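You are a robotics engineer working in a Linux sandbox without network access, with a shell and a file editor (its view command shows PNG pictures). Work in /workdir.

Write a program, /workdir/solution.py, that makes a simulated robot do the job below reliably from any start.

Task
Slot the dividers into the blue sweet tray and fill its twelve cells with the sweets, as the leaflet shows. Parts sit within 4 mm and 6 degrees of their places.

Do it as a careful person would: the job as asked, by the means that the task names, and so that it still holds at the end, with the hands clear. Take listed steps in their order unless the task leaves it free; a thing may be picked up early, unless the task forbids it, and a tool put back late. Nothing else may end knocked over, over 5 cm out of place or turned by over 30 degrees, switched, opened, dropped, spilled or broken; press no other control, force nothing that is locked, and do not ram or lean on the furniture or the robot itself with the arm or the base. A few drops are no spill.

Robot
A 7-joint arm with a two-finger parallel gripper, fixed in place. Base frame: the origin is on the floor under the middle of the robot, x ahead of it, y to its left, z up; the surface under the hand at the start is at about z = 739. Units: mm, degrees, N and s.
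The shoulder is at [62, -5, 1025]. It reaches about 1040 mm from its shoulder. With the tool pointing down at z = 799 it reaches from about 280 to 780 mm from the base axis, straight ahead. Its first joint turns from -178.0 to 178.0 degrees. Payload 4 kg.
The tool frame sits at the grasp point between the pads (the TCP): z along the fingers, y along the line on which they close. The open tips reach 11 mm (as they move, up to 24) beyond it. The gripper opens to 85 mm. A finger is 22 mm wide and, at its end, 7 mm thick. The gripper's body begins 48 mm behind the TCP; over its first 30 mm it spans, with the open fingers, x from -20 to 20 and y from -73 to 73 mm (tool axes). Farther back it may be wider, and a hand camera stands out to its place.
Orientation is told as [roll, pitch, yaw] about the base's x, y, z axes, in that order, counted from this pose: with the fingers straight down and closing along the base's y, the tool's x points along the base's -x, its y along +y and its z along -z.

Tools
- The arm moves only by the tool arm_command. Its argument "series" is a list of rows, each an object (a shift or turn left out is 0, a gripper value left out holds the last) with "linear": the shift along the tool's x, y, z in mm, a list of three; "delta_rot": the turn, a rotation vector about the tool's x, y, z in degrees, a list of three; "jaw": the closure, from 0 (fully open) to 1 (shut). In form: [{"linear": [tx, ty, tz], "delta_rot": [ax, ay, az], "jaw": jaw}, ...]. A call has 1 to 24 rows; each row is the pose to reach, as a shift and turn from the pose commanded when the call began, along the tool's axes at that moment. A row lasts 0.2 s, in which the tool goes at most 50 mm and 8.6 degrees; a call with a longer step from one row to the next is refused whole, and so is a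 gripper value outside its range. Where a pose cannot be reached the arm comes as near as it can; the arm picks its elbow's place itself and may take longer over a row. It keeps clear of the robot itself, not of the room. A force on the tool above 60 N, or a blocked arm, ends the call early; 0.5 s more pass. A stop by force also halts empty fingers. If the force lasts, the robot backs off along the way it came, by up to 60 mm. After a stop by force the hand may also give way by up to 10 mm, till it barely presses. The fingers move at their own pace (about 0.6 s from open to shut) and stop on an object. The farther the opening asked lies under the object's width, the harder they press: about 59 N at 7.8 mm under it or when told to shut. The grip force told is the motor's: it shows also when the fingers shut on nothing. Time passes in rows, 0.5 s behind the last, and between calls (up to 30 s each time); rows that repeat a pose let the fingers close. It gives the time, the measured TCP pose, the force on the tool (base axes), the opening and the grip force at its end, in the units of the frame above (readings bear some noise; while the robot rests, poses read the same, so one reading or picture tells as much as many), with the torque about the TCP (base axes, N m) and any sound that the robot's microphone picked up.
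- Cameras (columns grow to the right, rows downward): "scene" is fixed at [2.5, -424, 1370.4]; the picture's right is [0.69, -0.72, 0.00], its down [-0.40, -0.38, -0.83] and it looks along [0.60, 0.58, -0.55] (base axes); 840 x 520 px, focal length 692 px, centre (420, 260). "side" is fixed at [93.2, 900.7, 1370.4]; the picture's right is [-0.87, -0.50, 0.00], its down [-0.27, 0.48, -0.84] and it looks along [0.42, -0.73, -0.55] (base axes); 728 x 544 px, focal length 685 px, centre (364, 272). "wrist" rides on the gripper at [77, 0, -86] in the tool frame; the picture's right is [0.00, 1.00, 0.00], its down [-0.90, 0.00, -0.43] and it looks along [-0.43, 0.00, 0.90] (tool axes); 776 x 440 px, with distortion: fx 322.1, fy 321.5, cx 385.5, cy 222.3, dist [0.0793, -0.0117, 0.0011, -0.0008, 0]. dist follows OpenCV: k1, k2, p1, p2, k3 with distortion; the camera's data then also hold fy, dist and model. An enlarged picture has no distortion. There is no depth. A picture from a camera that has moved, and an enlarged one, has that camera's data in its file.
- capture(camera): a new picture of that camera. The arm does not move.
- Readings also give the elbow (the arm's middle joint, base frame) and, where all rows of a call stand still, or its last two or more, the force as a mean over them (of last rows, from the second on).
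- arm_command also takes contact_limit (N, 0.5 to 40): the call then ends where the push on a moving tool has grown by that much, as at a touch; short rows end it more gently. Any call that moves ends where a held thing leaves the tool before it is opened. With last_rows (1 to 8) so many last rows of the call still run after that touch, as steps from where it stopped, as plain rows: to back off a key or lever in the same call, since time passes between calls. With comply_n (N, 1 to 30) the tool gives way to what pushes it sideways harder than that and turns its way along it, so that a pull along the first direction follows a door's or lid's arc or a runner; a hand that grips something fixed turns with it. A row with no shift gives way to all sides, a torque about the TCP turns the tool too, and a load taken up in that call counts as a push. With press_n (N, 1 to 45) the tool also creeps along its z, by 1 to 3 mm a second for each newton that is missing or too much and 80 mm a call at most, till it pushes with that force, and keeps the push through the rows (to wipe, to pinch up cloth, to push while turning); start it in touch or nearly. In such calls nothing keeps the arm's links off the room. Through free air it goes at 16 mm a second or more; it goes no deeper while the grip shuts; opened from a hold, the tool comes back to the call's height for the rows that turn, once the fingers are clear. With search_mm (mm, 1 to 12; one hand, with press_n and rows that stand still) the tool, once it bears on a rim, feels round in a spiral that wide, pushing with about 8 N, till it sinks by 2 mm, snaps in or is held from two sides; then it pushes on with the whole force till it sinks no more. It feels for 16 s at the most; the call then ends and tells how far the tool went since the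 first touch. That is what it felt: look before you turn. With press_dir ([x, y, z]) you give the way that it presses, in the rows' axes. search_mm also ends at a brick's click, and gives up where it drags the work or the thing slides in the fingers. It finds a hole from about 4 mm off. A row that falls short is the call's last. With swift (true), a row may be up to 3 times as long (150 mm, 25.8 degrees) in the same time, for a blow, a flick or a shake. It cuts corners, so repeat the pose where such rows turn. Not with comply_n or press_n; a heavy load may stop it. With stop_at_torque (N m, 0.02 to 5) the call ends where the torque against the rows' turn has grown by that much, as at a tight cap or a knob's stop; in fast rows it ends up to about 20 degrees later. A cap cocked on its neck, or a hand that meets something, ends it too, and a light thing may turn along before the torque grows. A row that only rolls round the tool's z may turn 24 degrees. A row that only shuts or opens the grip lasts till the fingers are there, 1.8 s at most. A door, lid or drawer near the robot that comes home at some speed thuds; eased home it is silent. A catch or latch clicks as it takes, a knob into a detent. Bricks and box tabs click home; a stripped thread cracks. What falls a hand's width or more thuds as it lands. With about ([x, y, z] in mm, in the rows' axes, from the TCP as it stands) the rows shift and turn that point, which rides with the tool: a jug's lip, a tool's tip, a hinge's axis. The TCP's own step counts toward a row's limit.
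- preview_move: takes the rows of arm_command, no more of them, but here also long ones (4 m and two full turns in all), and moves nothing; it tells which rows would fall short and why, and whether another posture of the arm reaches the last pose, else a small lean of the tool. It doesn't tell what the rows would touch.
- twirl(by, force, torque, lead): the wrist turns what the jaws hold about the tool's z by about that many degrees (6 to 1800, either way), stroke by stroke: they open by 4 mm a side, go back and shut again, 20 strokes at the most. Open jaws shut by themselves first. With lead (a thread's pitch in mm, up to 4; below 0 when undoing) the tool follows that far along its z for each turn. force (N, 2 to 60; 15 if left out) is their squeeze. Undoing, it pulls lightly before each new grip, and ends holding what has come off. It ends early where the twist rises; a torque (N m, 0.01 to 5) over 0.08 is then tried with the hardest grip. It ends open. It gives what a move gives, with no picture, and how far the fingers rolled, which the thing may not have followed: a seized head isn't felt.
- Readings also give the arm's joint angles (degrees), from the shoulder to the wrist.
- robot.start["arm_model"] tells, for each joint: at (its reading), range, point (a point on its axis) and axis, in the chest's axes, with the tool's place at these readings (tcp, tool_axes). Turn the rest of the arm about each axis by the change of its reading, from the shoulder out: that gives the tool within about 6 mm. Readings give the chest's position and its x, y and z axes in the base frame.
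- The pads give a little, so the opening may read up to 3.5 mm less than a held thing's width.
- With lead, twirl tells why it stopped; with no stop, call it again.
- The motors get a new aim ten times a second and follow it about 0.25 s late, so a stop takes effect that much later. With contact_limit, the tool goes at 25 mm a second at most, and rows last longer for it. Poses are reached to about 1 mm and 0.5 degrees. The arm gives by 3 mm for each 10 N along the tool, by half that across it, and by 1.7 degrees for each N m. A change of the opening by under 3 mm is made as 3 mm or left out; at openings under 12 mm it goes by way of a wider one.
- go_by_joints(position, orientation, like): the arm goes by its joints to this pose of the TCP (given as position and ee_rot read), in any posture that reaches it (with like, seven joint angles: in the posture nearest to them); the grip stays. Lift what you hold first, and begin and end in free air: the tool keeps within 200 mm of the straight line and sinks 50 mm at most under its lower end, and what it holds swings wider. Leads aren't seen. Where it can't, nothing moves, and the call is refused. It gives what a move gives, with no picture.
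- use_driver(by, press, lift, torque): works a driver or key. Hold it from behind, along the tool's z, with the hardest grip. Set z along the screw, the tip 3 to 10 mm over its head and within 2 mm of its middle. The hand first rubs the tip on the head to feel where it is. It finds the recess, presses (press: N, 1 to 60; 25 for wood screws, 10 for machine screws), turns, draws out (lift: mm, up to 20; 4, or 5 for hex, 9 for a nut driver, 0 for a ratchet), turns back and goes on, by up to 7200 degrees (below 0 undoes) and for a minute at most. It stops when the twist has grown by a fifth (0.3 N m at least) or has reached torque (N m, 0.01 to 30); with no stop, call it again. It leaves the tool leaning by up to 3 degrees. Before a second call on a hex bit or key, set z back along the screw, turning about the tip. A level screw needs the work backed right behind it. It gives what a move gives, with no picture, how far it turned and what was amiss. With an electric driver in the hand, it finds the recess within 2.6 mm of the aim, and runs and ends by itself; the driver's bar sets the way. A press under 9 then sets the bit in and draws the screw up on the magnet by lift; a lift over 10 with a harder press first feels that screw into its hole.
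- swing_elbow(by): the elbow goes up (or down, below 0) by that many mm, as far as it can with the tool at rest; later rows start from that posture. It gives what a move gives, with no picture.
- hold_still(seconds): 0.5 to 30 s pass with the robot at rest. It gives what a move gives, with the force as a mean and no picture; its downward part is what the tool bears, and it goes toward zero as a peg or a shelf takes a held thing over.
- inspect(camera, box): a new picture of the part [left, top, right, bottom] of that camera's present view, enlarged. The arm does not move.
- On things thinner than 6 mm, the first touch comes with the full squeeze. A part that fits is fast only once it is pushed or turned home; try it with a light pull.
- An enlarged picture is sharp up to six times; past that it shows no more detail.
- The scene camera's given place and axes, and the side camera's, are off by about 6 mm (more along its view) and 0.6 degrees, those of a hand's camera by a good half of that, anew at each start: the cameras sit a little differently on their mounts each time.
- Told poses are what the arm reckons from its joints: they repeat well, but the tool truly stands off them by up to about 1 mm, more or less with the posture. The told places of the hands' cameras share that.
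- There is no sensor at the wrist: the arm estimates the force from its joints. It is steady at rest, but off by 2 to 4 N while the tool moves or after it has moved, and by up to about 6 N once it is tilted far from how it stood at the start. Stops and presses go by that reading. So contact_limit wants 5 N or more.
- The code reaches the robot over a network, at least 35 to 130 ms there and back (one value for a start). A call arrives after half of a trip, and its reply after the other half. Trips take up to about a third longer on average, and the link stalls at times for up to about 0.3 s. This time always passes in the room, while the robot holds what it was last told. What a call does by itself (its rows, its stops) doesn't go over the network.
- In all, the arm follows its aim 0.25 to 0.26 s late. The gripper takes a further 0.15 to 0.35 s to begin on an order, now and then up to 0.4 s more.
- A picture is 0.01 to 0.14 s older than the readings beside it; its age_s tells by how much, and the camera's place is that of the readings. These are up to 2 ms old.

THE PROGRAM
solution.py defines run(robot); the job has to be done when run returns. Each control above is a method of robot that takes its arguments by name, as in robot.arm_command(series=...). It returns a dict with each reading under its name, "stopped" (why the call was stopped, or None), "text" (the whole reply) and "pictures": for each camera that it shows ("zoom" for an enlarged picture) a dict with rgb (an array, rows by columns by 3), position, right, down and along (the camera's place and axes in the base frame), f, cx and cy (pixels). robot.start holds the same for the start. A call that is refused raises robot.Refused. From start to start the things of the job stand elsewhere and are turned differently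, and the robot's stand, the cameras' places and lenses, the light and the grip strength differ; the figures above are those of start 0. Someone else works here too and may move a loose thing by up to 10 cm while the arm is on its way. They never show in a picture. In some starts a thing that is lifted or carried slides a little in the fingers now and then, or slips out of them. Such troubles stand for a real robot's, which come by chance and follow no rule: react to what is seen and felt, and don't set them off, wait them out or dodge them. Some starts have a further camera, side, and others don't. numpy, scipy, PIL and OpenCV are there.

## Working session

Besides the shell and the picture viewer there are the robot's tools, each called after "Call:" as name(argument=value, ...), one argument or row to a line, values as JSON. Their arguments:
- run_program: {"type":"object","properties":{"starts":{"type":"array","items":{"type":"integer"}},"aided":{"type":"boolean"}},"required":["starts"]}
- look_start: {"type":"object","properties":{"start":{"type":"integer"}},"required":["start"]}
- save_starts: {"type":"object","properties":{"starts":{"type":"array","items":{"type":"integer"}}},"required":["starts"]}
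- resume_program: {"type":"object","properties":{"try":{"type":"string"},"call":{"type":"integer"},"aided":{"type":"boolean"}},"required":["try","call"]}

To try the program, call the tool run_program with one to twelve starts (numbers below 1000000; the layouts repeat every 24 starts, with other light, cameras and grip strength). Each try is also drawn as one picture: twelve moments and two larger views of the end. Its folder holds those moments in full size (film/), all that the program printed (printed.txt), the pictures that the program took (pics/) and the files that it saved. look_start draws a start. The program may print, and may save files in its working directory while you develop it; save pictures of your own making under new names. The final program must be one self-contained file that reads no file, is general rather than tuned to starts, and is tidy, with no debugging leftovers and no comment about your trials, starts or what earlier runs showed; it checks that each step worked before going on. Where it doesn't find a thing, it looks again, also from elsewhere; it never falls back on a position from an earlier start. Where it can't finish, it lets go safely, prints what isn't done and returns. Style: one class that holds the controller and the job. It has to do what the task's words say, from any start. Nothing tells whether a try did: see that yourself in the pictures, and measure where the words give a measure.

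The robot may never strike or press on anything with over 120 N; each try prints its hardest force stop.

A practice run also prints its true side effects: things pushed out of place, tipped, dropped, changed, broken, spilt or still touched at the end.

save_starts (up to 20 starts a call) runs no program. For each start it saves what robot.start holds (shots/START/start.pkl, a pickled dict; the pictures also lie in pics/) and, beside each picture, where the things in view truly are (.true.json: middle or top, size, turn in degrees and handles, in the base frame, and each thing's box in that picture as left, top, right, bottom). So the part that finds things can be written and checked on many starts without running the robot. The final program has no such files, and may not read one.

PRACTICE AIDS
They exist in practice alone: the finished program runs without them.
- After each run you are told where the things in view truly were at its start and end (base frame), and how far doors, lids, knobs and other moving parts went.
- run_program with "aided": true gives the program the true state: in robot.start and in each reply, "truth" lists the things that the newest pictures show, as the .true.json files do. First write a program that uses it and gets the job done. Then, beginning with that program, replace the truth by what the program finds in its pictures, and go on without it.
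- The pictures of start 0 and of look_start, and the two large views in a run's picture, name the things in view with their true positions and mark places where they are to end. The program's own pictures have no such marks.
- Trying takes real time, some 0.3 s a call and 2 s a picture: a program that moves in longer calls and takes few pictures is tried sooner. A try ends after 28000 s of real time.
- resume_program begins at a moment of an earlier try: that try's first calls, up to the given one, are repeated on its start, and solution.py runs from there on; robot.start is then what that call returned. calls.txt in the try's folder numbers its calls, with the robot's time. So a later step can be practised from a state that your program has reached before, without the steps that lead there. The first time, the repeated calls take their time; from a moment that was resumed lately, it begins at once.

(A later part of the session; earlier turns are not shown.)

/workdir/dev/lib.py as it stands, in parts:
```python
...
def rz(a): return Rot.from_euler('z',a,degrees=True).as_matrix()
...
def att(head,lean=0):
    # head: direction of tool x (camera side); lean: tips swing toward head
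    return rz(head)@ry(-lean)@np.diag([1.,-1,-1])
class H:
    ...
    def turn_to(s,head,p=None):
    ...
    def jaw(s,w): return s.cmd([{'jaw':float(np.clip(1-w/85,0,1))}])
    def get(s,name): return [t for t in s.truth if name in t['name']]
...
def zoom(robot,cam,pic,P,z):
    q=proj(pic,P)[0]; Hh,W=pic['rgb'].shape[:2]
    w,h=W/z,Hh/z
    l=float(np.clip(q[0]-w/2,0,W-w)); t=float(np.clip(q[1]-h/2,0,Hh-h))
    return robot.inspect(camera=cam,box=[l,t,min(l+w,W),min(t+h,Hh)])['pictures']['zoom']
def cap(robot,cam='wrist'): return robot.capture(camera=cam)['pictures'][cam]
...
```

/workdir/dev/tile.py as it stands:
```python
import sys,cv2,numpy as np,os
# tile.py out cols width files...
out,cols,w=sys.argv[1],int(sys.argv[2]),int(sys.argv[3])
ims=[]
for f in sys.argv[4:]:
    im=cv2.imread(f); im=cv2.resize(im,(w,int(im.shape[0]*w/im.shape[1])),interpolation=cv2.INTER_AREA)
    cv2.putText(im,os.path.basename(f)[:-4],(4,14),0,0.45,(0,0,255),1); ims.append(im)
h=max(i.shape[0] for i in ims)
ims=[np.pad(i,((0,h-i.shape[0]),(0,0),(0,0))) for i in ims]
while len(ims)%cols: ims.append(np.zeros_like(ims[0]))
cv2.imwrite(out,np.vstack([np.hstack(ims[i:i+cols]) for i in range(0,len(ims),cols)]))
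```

View /workdir/dev/a.png

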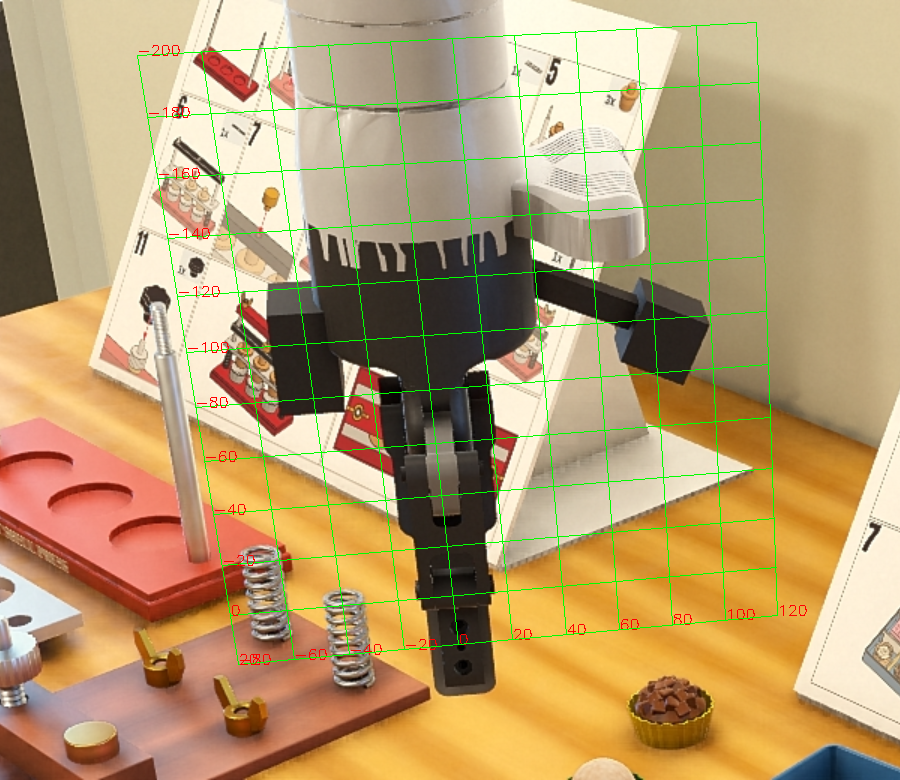

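View /workdir/dev/b.png

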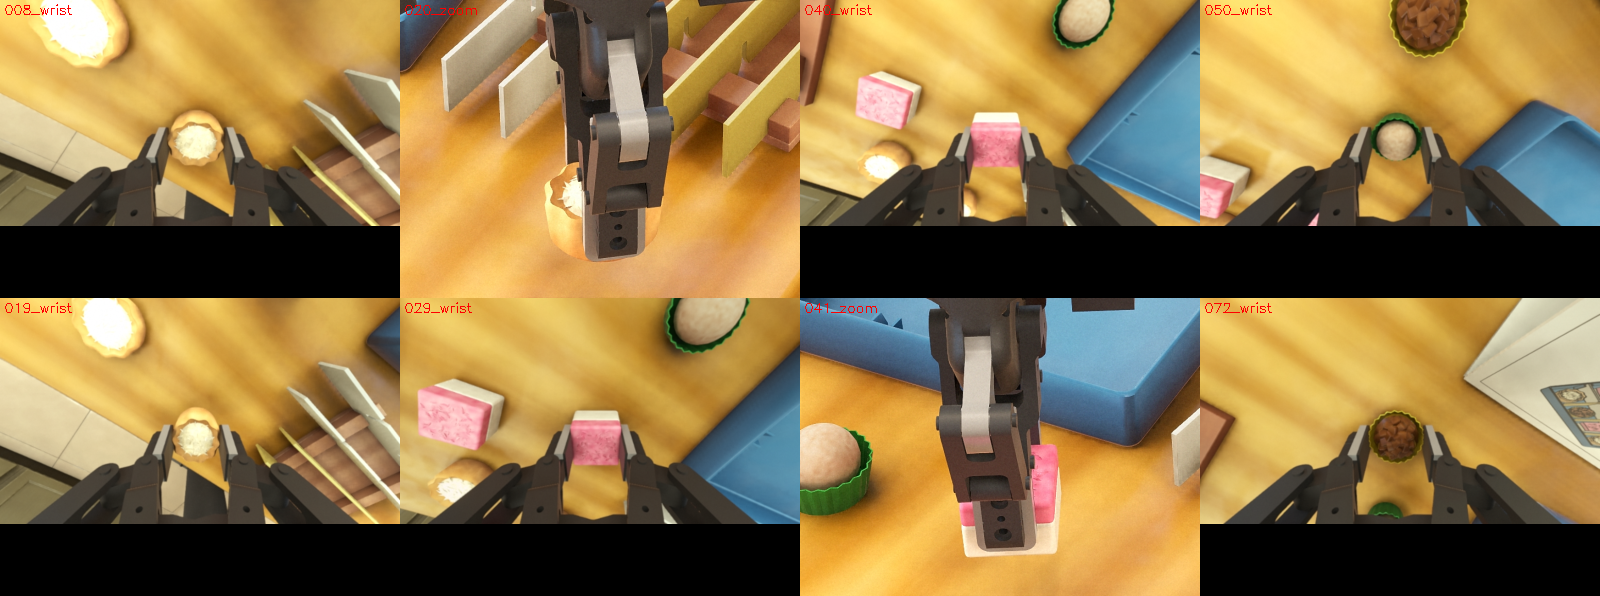

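```bash
cd /workdir
cat > dev/lib2.py <<'E'
from lib import *
class C(H):
    def __init__(s,robot):
        super().__init__(robot); s.cp=s.p; s.cR=s.R; s.log=open('log.txt','w')
    def say(s,*a): print(*a,file=s.log,flush=True)
    def cmd(s,rows,**k):
        l=s.last=s.r.arm_command(series=rows,**k)
        if l.get('truth'): s.truth=l['truth']
        if l['stopped']: s.cp=s.p; s.cR=s.R
        else:
            s.cp=s.cp+s.cR@np.array(rows[-1].get('linear',[0,0,0])); s.cR=s.cR@Rot.from_rotvec(rows[-1].get('delta_rot',[0,0,0]),degrees=True).as_matrix()
        s.say('  t',l['time_s'],l['position'],'e',(s.p-s.cp).round(1),Rot.from_matrix(s.R@s.cR.T).as_rotvec(degrees=True).round(2),'F',l['ft_force'],'op',l['opening'],l['grasp_force'],'j4',l['joint angles'][3],l['stopped'] or '')
        return l
    def move(s,p=None,R=None,jaw=None,step=45,rstep=8,hold=0,**k):
        p=s.cp if p is None else np.array(p,float); R=s.cR if R is None else R
        while True:
            d=s.cR.T@(p-s.cp); rv=Rot.from_matrix(s.cR.T@R).as_rotvec(degrees=True)
            n=max(1,int(np.ceil(max(np.linalg.norm(d)/step,np.linalg.norm(rv)/rstep))))
            m=min(n,24-hold)
            rows=[{'linear':list(d*i/n),'delta_rot':list(rv*i/n)} for i in range(1,m+1)]
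            rows+=[dict(rows[-1]) for _ in range(hold)]
            if jaw is not None:
                for r in rows: r['jaw']=1-jaw/85
            l=s.cmd(rows,**k)
            if m==n or l['stopped']: return l
    def fine(s,p,R,n=2):
        for i in range(n):
            s.move(s.cp+(p-s.p),R@s.R.T@s.cR,hold=1)
    def show(s,*names):
        s.truth=s.r.capture(camera='scene')['truth']
        for n in names:
            for t in s.get(n): s.say('     ',t['name'],t['centre'],t['yaw'],t['tilt'],t['foot_top_z'])
E
cat > solution.py <<'E'
import sys; sys.path.insert(0,'/workdir/dev')
from lib2 import *
def run(robot):
    h=C(robot)
    tray=h.get('tray')[0]; z0=tray['foot_top_z'][0]
    DV=h.get('long')[::-1]+h.get('short')[::-1]
    h.turn_to(87,[500,220,z0+150])
    for i,d in enumerate(DV):
        h.say('divider',i)
        R=att(d['yaw']+180,0); L=d['size'][0]/2
        g=np.array([*d['centre'][:2],z0+33-17+24])
        h.move(g+[0,0,40],R,jaw=20)
        h.move(hold=4)
        h.move(g,R,step=15)
        h.fine(g,R)
        h.jaw(0)
        h.move(g+[0,0,55],R,step=20)
        h.show('tray',d['name'])
        if i in (0,2):
            w=cap(robot); zoom(robot,'wrist',w,h.p+R@[50,0,7],2)
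        tray=h.get('tray')[0]; c=np.array(tray['centre']); yaw=tray['yaw']; u=rz(yaw)[:,0]; v=rz(yaw)[:,1]
        q=c+(v*30.5,-v*30.5,u*0,u*61,-u*61)[i]; head=yaw+(180 if i<2 else 90)
        R=att(head,0); x=R[:,0]
        q[2]=z0+30+11+24
        tl=np.degrees(5/L)
        h.move(q+[0,0,20]-x*1.5,att(head,-tl))
        h.fine(q+[0,0,20]-x*1.5,att(head,-tl))
        h.move(h.cp+[0,0,-20],step=5,contact_limit=6)
        h.move(h.cp+x*2.5,step=1,contact_limit=6)
        h.show('tray')
        h.move(h.cp+[0,0,-7],R,step=1,contact_limit=6)
        h.move(h.cp-x*1+[0,0,-23],R,step=3,contact_limit=6)
        h.show('tray',d['name'])
        h.jaw(20)
        h.move(h.cp+[0,0,50])
        h.show('tray',d['name'])
    h.jaw(85)
    h.move([*(c-v*80)[:2],z0+200],att(yaw+90,25),hold=2)
    w=cap(robot); zoom(robot,'wrist',w,c,1.8)
E
```

```text
(no output)
```

Call:
run_program(
  starts=[0],
  aided=true,
)

```text
start 0: the program ran to its end; ended at 127 s after 110 calls; force stops 0; side effects: none; picture: runs/008_start0/film.png
truly, at the start (base frame, mm): blue sweet tray middle [654.0, 212.0, 754.0], turned -83.0 degrees; long divider middle [479.0, 218.0, 758.0], turned -93.0 degrees; long divider middle [508.0, 216.0, 758.0], turned -93.0 degrees; short divider middle [392.0, 223.0, 758.0], turned -93.0 degrees; short divider middle [421.0, 222.0, 758.0], turned -93.0 degrees; short divider middle [450.0, 220.0, 758.0], turned -93.0 degrees; coconut tart middle [432.0, 479.0, 750.0], turned -123.0 degrees; coconut drop middle [719.0, 446.0, 753.0], turned -111.0 degrees; pink coconut square middle [506.0, 498.0, 753.0], turned 100.0 degrees; coconut tart middle [412.0, 382.0, 750.0], turned 124.0 degrees; pink coconut square middle [541.0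, 410.0, 753.0], turned 34.0 degrees; tamarind ball middle [643.0, 407.0, 754.0], turned -31.0 degrees; tamarind ball middle [784.0, -73.0, 754.0], turned 123.0 degrees; pink coconut square middle [405.0, 69.0, 753.0], turned 32.0 degrees; coconut tart middle [403.0, -67.0, 750.0], turned 72.0 degrees; pink coconut square middle [523.0, -81.0, 753.0], turned -7.0 degrees
truly, at the end (base frame, mm): blue sweet tray middle [654.0, 214.0, 754.0], turned -83.0 degrees; long divider middle [623.0, 211.0, 757.0], turned -83.0 degrees; long divider middle [684.0, 218.0, 757.0], turned -83.0 degrees; short divider middle [646.0, 275.0, 757.0], turned -173.0 degrees; short divider middle [661.0, 154.0, 757.0], turned -173.0 degrees; short divider middle [654.0, 214.0, 757.0], turned -173.0 degrees; coconut tart middle [432.0, 479.0, 750.0], turned -123.0 degrees; coconut drop middle [719.0, 446.0, 753.0], turned -111.0 degrees; pink coconut square middle [506.0, 498.0, 753.0], turned 100.0 degrees; coconut tart middle [412.0, 382.0, 750.0], turned 124.0 degrees; pink coconut square middle [541.0, 410.0, 753.0], turned 34.0 degrees; tamarind ball middle [643.0, 407.0, 754.0], turned -31.0 degrees; tamarind ball middle [784.0, -73.0, 754.0], turned 123.0 degrees; pink coconut square middle [405.0, 69.0, 753.0], turned 32.0 degrees; coconut tart middle [403.0, -67.0, 750.0], turned 72.0 degrees; pink coconut square middle [523.0, -81.0, 753.0], turned -7.0 degrees
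turn -93.10000000000002 139.5
```

```bash
cd /workdir; cat runs/008_start0/log.txt | grep -v -E "\[744.0, 772.0\]" | cut -c1-210 | head -75
```

```text
  t 1.8 [481.5, 253.8, 954.8] e [ 0.5  0.3 -0.2] [ 0.07  0.07 -0.05] F [-3.0, -0.3, -0.2] op 85.2 0.0 j4 84.8 
  t 3.6 [500.6, 219.8, 888.9] e [ 0.6 -0.2 -0.1] [0.11 0.09 0.  ] F [-1.1, -0.8, -1.2] op 85.2 0.0 j4 90.9 
divider 0
  t 5.2 [508.1, 215.7, 819.0] e [ 0.1 -0.3  0. ] [ 0.29 -0.12  0.1 ] F [-2.3, 0.8, 0.9] op 20.4 0.1 j4 94.3 
  t 6.7 [508.2, 215.7, 819.0] e [ 0.2 -0.3  0. ] [ 0.29 -0.12  0.1 ] F [-2.4, 0.8, 0.7] op 20.4 0.0 j4 94.3 
  t 7.9 [508.1, 216.3, 778.4] e [ 0.1  0.3 -0.6] [ 0.3  -0.02  0.1 ] F [-1.1, -1.9, 0.3] op 20.4 0.1 j4 95.7 
  t 8.9 [508.6, 215.6, 779.7] e [ 0.7 -0.1  0.1] [-0.11 -0.09  0.2 ] F [-0.5, -2.0, -1.6] op 20.4 0.1 j4 95.3 
  t 9.9 [507.7, 216.2, 778.3] e [ 0.4  0.1 -0.6] [-0.09  0.2  -0.2 ] F [0.5, -1.2, -2.0] op 20.4 0.0 j4 95.2 
  t 11.3 [507.7, 216.1, 778.4] e [ 0.4  0.  -0.5] [ 0.19 -0.11 -0.2 ] F [0.8, -0.6, -1.7] op 2.4 53.3 j4 95.8 
  t 12.5 [507.6, 215.9, 834.4] e [-0.4 -0.1  0.4] [0.01 0.2  0.1 ] F [-1.0, -0.9, -0.4] op 2.4 53.4 j4 93.2 
      blue sweet tray [654.0, 212.0, 754.0] -83.0 0 [739.0, 769.0]
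      long divider [507.0, 216.0, 814.0] -93.0 0 [799.0, 829.0]
  t 15.0 [685.2, 215.3, 825.5] e [0.7 1.1 1.5] [ 0.09 -0.19  0.11] F [-2.0, -0.8, -1.8] op 2.4 52.5 j4 48.6 
  t 16.7 [684.0, 212.8, 822.2] e [ 0.3 -0.4 -0.3] [-0.16 -0.02  0.2 ] F [-1.8, 0.6, 0.9] op 2.4 53.3 j4 48.6 
  t 17.7 [684.4, 214.8, 824.6] e [0.2 0.2 0.3] [-0.07 -0.21 -0.19] F [-1.0, -0.6, -0.6] op 2.4 53.4 j4 49.0 
  t 19.3 [684.1, 214.6, 803.9] e [-0.1  0.  -0.4] [-0.09 -0.11 -0.2 ] F [-2.1, -0.2, 0.4] op 2.4 53.3 j4 50.2 
  t 20.4 [683.7, 217.3, 804.3] e [-0.2  0.2  0. ] [-0.07 -0.21 -0.19] F [-1.6, -1.3, -1.3] op 2.4 53.5 j4 50.0 
      blue sweet tray [654.0, 212.0, 754.0] -83.0 0 [739.0, 769.0]
  t 22.7 [684.6, 217.0, 797.9] e [ 0.7 -0.1  0.6] [-0.11  0.09 -0.2 ] F [-0.6, -1.3, -0.1] op 2.4 52.9 j4 50.4 
  t 25.3 [685.2, 216.5, 777.6] e [0. 0. 0.] [0. 0. 0.] F [-0.2, 0.2, 1.7] op 2.4 53.2 j4 51.3 stopped in row 8: the force on the tool changed by as much as was asked; the commanded pose now lies on the row's li
      blue sweet tray [654.0, 213.0, 754.0] -83.0 0 [739.0, 769.0]
      long divider [684.0, 217.0, 757.0] -83.0 0 [743.0, 771.0]
  t 26.6 [685.2, 216.5, 777.5] e [ 0.   0.  -0.1] [-0.   0.   0.1] F [0.1, 0.0, -0.1] op 19.9 0.1 j4 51.4 
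  t 27.6 [683.9, 216.6, 827.4] e [-1.3  0.1 -0.2] [ 0.01 -0.1   0.1 ] F [-1.6, -1.1, -0.6] op 19.9 0.1 j4 49.4 
      blue sweet tray [654.0, 213.0, 754.0] -83.0 0 [739.0, 769.0]
      long divider [684.0, 217.0, 757.0] -83.0 0 [743.0, 771.0]
divider 1
  t 29.4 [477.5, 217.8, 818.4] e [-1.5 -0.2 -0.6] [-0.22 -0.39  0.1 ] F [-0.2, -0.2, -0.6] op 19.9 0.0 j4 100.0 
  t 31.0 [478.0, 217.5, 818.2] e [-1.  -0.5 -0.8] [-0.31 -0.18  0.1 ] F [-0.3, -0.6, -0.8] op 19.9 0.1 j4 99.7 
  t 32.1 [478.3, 217.4, 778.2] e [-0.7 -0.6 -0.8] [-0.31 -0.18  0.1 ] F [-1.9, 0.4, -1.4] op 19.9 0.1 j4 101.1 
  t 33.1 [478.9, 218.1, 779.5] e [-0.8 -0.5 -0.3] [-0.2  -0.09  0.2 ] F [-0.6, -0.4, -2.1] op 19.9 0.0 j4 100.7 
  t 34.1 [478.8, 217.8, 778.1] e [-1.  -0.7 -1.2] [-0.1   0.01  0.3 ] F [-0.6, -0.5, -1.9] op 19.9 0.1 j4 100.7 
  t 35.1 [478.9, 218.0, 779.0] e [-0.9 -0.5 -0.3] [-0.31 -0.18  0.2 ] F [-0.8, -1.2, -2.1] op 2.4 53.5 j4 100.8 
  t 36.3 [478.0, 217.2, 833.5] e [-1.  -0.8 -0.5] [-0.2  -0.09  0.  ] F [-1.9, -0.6, 0.4] op 2.4 53.0 j4 98.8 
      blue sweet tray [654.0, 213.0, 754.0] -83.0 0 [739.0, 769.0]
      long divider [478.0, 218.0, 813.0] -93.0 0 [799.0, 828.0]
      long divider [684.0, 217.0, 757.0] -83.0 0 [743.0, 771.0]
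  t 37.8 [623.3, 207.7, 823.1] e [-0.6 -0.1 -0.9] [-0.23 -0.03  0.1 ] F [-2.6, 0.1, -0.6] op 2.4 52.8 j4 68.0 
  t 38.7 [623.3, 207.7, 824.5] e [-1.2 -0.2 -0.4] [-0.54 -0.27  0.21] F [-3.2, -0.7, -0.5] op 2.4 53.3 j4 68.1 
  t 39.7 [623.7, 208.4, 824.3] e [-1.4  0.4 -0.1] [-0.49 -0.06  0.3 ] F [-2.2, 0.2, -0.4] op 2.4 53.0 j4 67.5 
  t 41.3 [624.0, 208.1, 804.3] e [-1.1  0.1 -0.1] [-0.48 -0.16  0.31] F [0.1, 0.0, 0.1] op 2.4 52.4 j4 68.4 
  t 42.5 [623.2, 210.5, 803.8] e [-1.6  0.  -0.6] [-0.48 -0.16  0.31] F [-0.7, -1.2, -1.0] op 2.4 52.9 j4 68.4 
      blue sweet tray [654.0, 213.0, 754.0] -83.0 0 [739.0, 769.0]
  t 44.8 [623.8, 210.2, 797.2] e [-1.  -0.3 -0.2] [-0.07 -0.21  0.1 ] F [-1.5, -0.6, 1.2] op 2.4 53.4 j4 69.8 
  t 46.9 [624.6, 209.0, 777.4] e [-0.3 -0.5  3. ] [-0.17 -0.22  0.  ] F [-1.7, -1.9, 5.4] op 2.4 53.6 j4 70.4 
      blue sweet tray [654.0, 214.0, 754.0] -83.0 0 [739.0, 769.0]
      long divider [624.0, 210.0, 757.0] -83.0 0 [743.0, 771.0]
      long divider [684.0, 218.0, 757.0] -83.0 0 [743.0, 771.0]
  t 48.8 [624.5, 208.9, 777.4] e [-0.4 -0.6  3. ] [-0.17 -0.22  0.1 ] F [0.3, -1.6, 0.5] op 19.9 0.0 j4 70.4 
  t 49.8 [622.9, 209.0, 823.7] e [-2.  -0.5 -0.7] [-0.17 -0.22  0.1 ] F [-1.8, -0.1, -1.0] op 19.9 0.1 j4 68.9 
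      blue sweet tray [654.0, 214.0, 754.0] -83.0 0 [739.0, 769.0]
      long divider [624.0, 209.0, 757.0] -83.0 0 [743.0, 771.0]
      long divider [684.0, 218.0, 757.0] -83.0 0 [743.0, 771.0]
divider 2
  t 51.4 [448.6, 219.6, 818.1] e [-1.4 -0.4 -0.9] [-0.22 -0.29  0.1 ] F [0.0, -0.8, -2.3] op 19.9 0.2 j4 104.9 
  t 52.9 [449.0, 219.3, 818.2] e [-1.  -0.7 -0.8] [-0.31 -0.18  0.1 ] F [-0.4, -0.8, -2.1] op 19.9 0.0 j4 104.7 
  t 54.1 [449.3, 219.4, 777.9] e [-0.7 -0.6 -1.1] [-0.31 -0.18  0.1 ] F [-0.3, -0.7, -1.0] op 19.9 0.1 j4 106.1 
  t 55.1 [450.0, 219.8, 779.3] e [-0.7 -0.8 -0.8] [-0.2   0.01  0.2 ] F [0.2, -1.2, -0.9] op 19.9 0.0 j4 105.7 
  t 56.1 [449.8, 219.9, 779.1] e [-0.9 -0.9 -0.7] [-0.51 -0.17  0.3 ] F [-1.4, -1.9, -0.3] op 19.9 0.1 j4 105.9 
  t 57.5 [449.8, 219.9, 779.2] e [-0.9 -0.9 -0.6] [-0.41 -0.18  0.3 ] F [-1.4, -1.9, -0.2] op 2.4 52.9 j4 105.9 
  t 58.7 [449.0, 219.6, 833.6] e [-1.  -0.4 -0.4] [-0.21 -0.19  0.1 ] F [-1.2, -1.3, -0.8] op 2.4 53.5 j4 103.9 
      blue sweet tray [654.0, 214.0, 754.0] -83.0 0 [739.0, 769.0]
      short divider [449.0, 219.0, 813.0] -93.0 0 [799.0, 827.0]
  t 61.7 [652.0, 214.1, 824.2] e [-0.5  0.3  0.2] [-0.08 -0.18  0.21] F [0.3, -1.3, 1.2] op 2.4 53.3 j4 55.6 
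  t 62.7 [651.5, 213.6, 823.6] e [-1.5  0.1 -0.2] [-0.17 -0.25  0.41] F [-0.6, -1.0, 0.3] op 2.4 53.4 j4 55.6 
  t 63.7 [653.1, 213.7, 824.2] e [-0.9 -0.1  0. ] [-0.26 -0.33  0.12] F [-0.3, -1.6, -2.1] op 2.4 53.5 j4 55.1 
  t 65.4 [652.5, 213.5, 803.8] e [-1.5 -0.3 -0.4] [-0.26 -0.33  0.12] F [0.0, -0.5, 0.2] op 2.4 53.1 j4 56.4 
  t 66.6 [654.7, 213.9, 803.7] e [-1.8 -0.2 -0.5] [-0.26 -0.33  0.12] F [-0.5, -1.1, -1.1] op 2.4 52.7 j4 55.6 
      blue sweet tray [654.0, 214.0, 754.0] -83.0 0 [739.0, 769.0]
  t 68.9 [655.4, 214.1, 797.8] e [-1.1  0.   0.6] [-0.26 -0.33  0.2 ] F [0.0, -0.8, -0.8] op 2.4 52.8 j4 61.5 
  t 71.4 [654.9, 213.9, 778.7] e [0. 0. 0.] [0. 0. 0.] F [-1.3, 0.0, -0.7] op 2.4 53.4 j4 61.9 stopped in row 8: the force on the tool changed by as much as was asked; the commanded pose now lies on the row's l
      blue sweet tray [654.0, 214.0, 754.0] -83.0 0 [739.0, 769.0]
      short divider [654.0, 214.0, 758.0] -173.0 0 [743.0, 772.0]
  t 72.9 [654.9, 213.8, 778.6] e [ 0.  -0.1 -0.1] [0. 0. 0.] F [-1.3, 0.0, -1.3] op 19.9 0.0 j4 61.9 
  t 73.9 [654.5, 213.5, 828.3] e [-0.4 -0.4 -0.4] [0. 0. 0.] F [-0.1, -0.7, -1.2] op 19.9 0.1 j4 59.9 
```

```bash
cd /workdir; grep -m1 -o "stopped in.*" runs/008_start0/log.txt; tail -7 runs/008_start0/log.txt | cut -c1-100; cd runs/008_start0/pics;  F=($(ls *wrist.png *zoom.png | grep -v ^000 | sort)); python3 /workdir/dev/tile.py /workdir/dev/b.png 2 700 ${F[0]} ${F[1]} ${F[2]} ${F[5]}
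```

```text
stopped in row 8: the force on the tool changed by as much as was asked; the commanded pose now lies on the row's line, as far along as the tool got
  t 123.3 [647.0, 274.3, 828.0] e [-0.2 -0.7 -0.4] [-0.01  0.1   0.  ] F [-1.2, 0.3, -1.5] op 19.9 0
      blue sweet tray [654.0, 214.0, 754.0] -83.0 0 [739.0, 769.0]
      short divider [646.0, 275.0, 757.0] -173.0 0 [743.0, 771.0]
      short divider [661.0, 154.0, 757.0] -173.0 0 [743.0, 771.0]
      short divider [654.0, 214.0, 757.0] -173.0 0 [743.0, 771.0]
  t 125.2 [647.4, 274.3, 828.8] e [ 0.2 -0.7  0.4] [-0.01  0.1   0.  ] F [-0.5, 0.5, -0.8] op 85.2 0
  t 127.0 [574.3, 203.6, 938.6] e [-0.3 -0.7 -0.4] [0.32 0.34 0.07] F [-0.6, 0.3, -2.4] op 85.2 0.0 
```

View /workdir/dev/b.png

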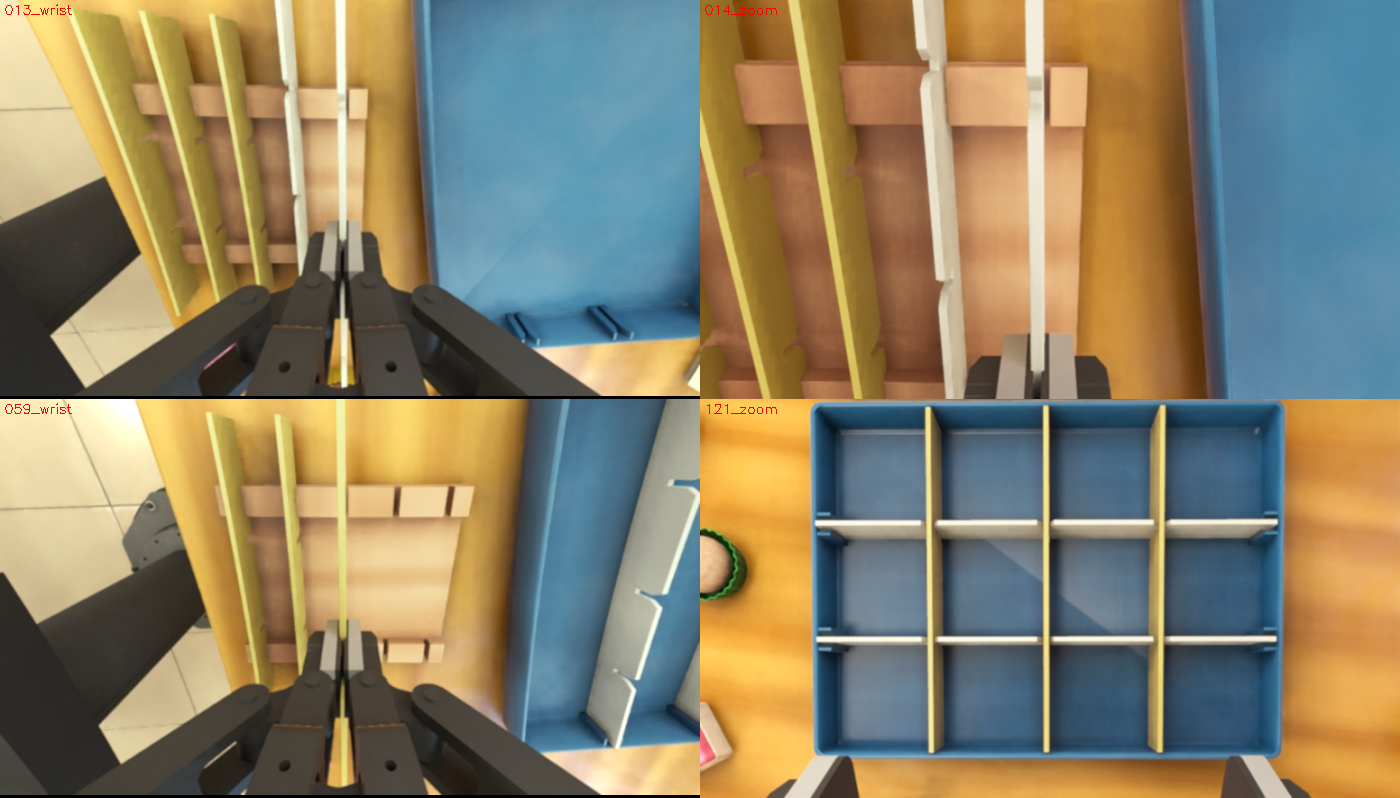

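```bash
cd /workdir
cat > solution.py <<'E'
import sys; sys.path.insert(0,'/workdir/dev')
from lib2 import *
import io, contextlib
SH=np.array([60,0,1025.]); CAM=np.array([77,0,-86.])
def pull(p,R,lim=715):
    w=p-309.5*R[:,2]-SH; hz=np.hypot(*w[:2]); m=np.sqrt(lim**2-w[2]**2)
    return p-np.array([*w[:2],0])/hz*max(0,hz-m)
def run(robot):
  with contextlib.redirect_stdout(io.StringIO()):
    t0=time.time()
    h=C(robot); things=list(h.truth); out={'truth':things,'pics':[]}
    tray=h.get('tray')[0]; c=np.array(tray['centre']); yaw=tray['yaw']; z0=tray['foot_top_z'][0]; c[2]=z0+30
    u=rz(yaw)[:,0]; v=rz(yaw)[:,1]; hd=yaw+90
    def pose(cam,head,lean):
        R=att(head,lean); return pull(cam-R@CAM,R),R
    def shot(tag,P=None,z=None):
        w=cap(robot); w['tag']=tag; w['tcp']=h.p; w['R']=h.R; w['opening']=h.last['opening']; out['pics'].append(w)
        if z:
            q=zoom(robot,'wrist',w,P,z); q['tag']=tag+'_z'; q['tcp']=h.p; q['R']=h.R; q['opening']=h.last['opening']; out['pics'].append(q)
    p=pull(c-v*200+[0,0,240],att(hd,0),690)
    h.turn_to(hd,p)
    for dh,lean,off in ((0,25,[0,0,290]-v*50),(-90,25,[0,0,290]-v*40-u*30),(90,25,[0,0,290]-v*40+u*30),(0,5,[0,0,230]+v*45),(0,45,[0,0,230]-v*90)):
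        if dh==90: h.move(*pose(c+off,hd,lean))
        h.move(*pose(c+off,hd+dh,lean),hold=2); shot('cal')
    rack=np.mean([t['centre'] for t in things if 'divider' in t['name']],0)
    h.move(*pose(rack+[0,0,230]-v*35,hd,25),hold=2); shot('rack',rack,1.7)
    for a,b in ((1,-200),(1,20),(-1,20),(-1,-200)):
        q=c+u*240*a+v*b; az=np.degrees(np.arctan2(q[1],q[0]-60))
        h.move(*pose(q+[0,0,330],hd,25),hold=1); shot('survey')
    sw=[t for t in things if 'div' not in t['name'] and 'tray' not in t['name']][:6]
    for t in sw:
        q=np.array(t['centre']); d=q-SH; az=np.degrees(np.arctan2(d[1],d[0])); r=np.hypot(*d[:2])
        lean=max(10,np.degrees(np.arcsin(max(0,r-715)/325)))
        R=att(az,lean); g=np.array([q[0],q[1],z0+14])-R[:,2]*16
        h.move(g-R[:,2]*55,R,jaw=62,hold=1); shot(t['name'],q,3); out['pics'][-1]['thing']=t
    h.move(h.cp-h.cR[:,2]*60)
    pickle.dump(out,open('data.pkl','wb'))
  print(round(time.time()-t0))
E
```

```text
(no output)
```

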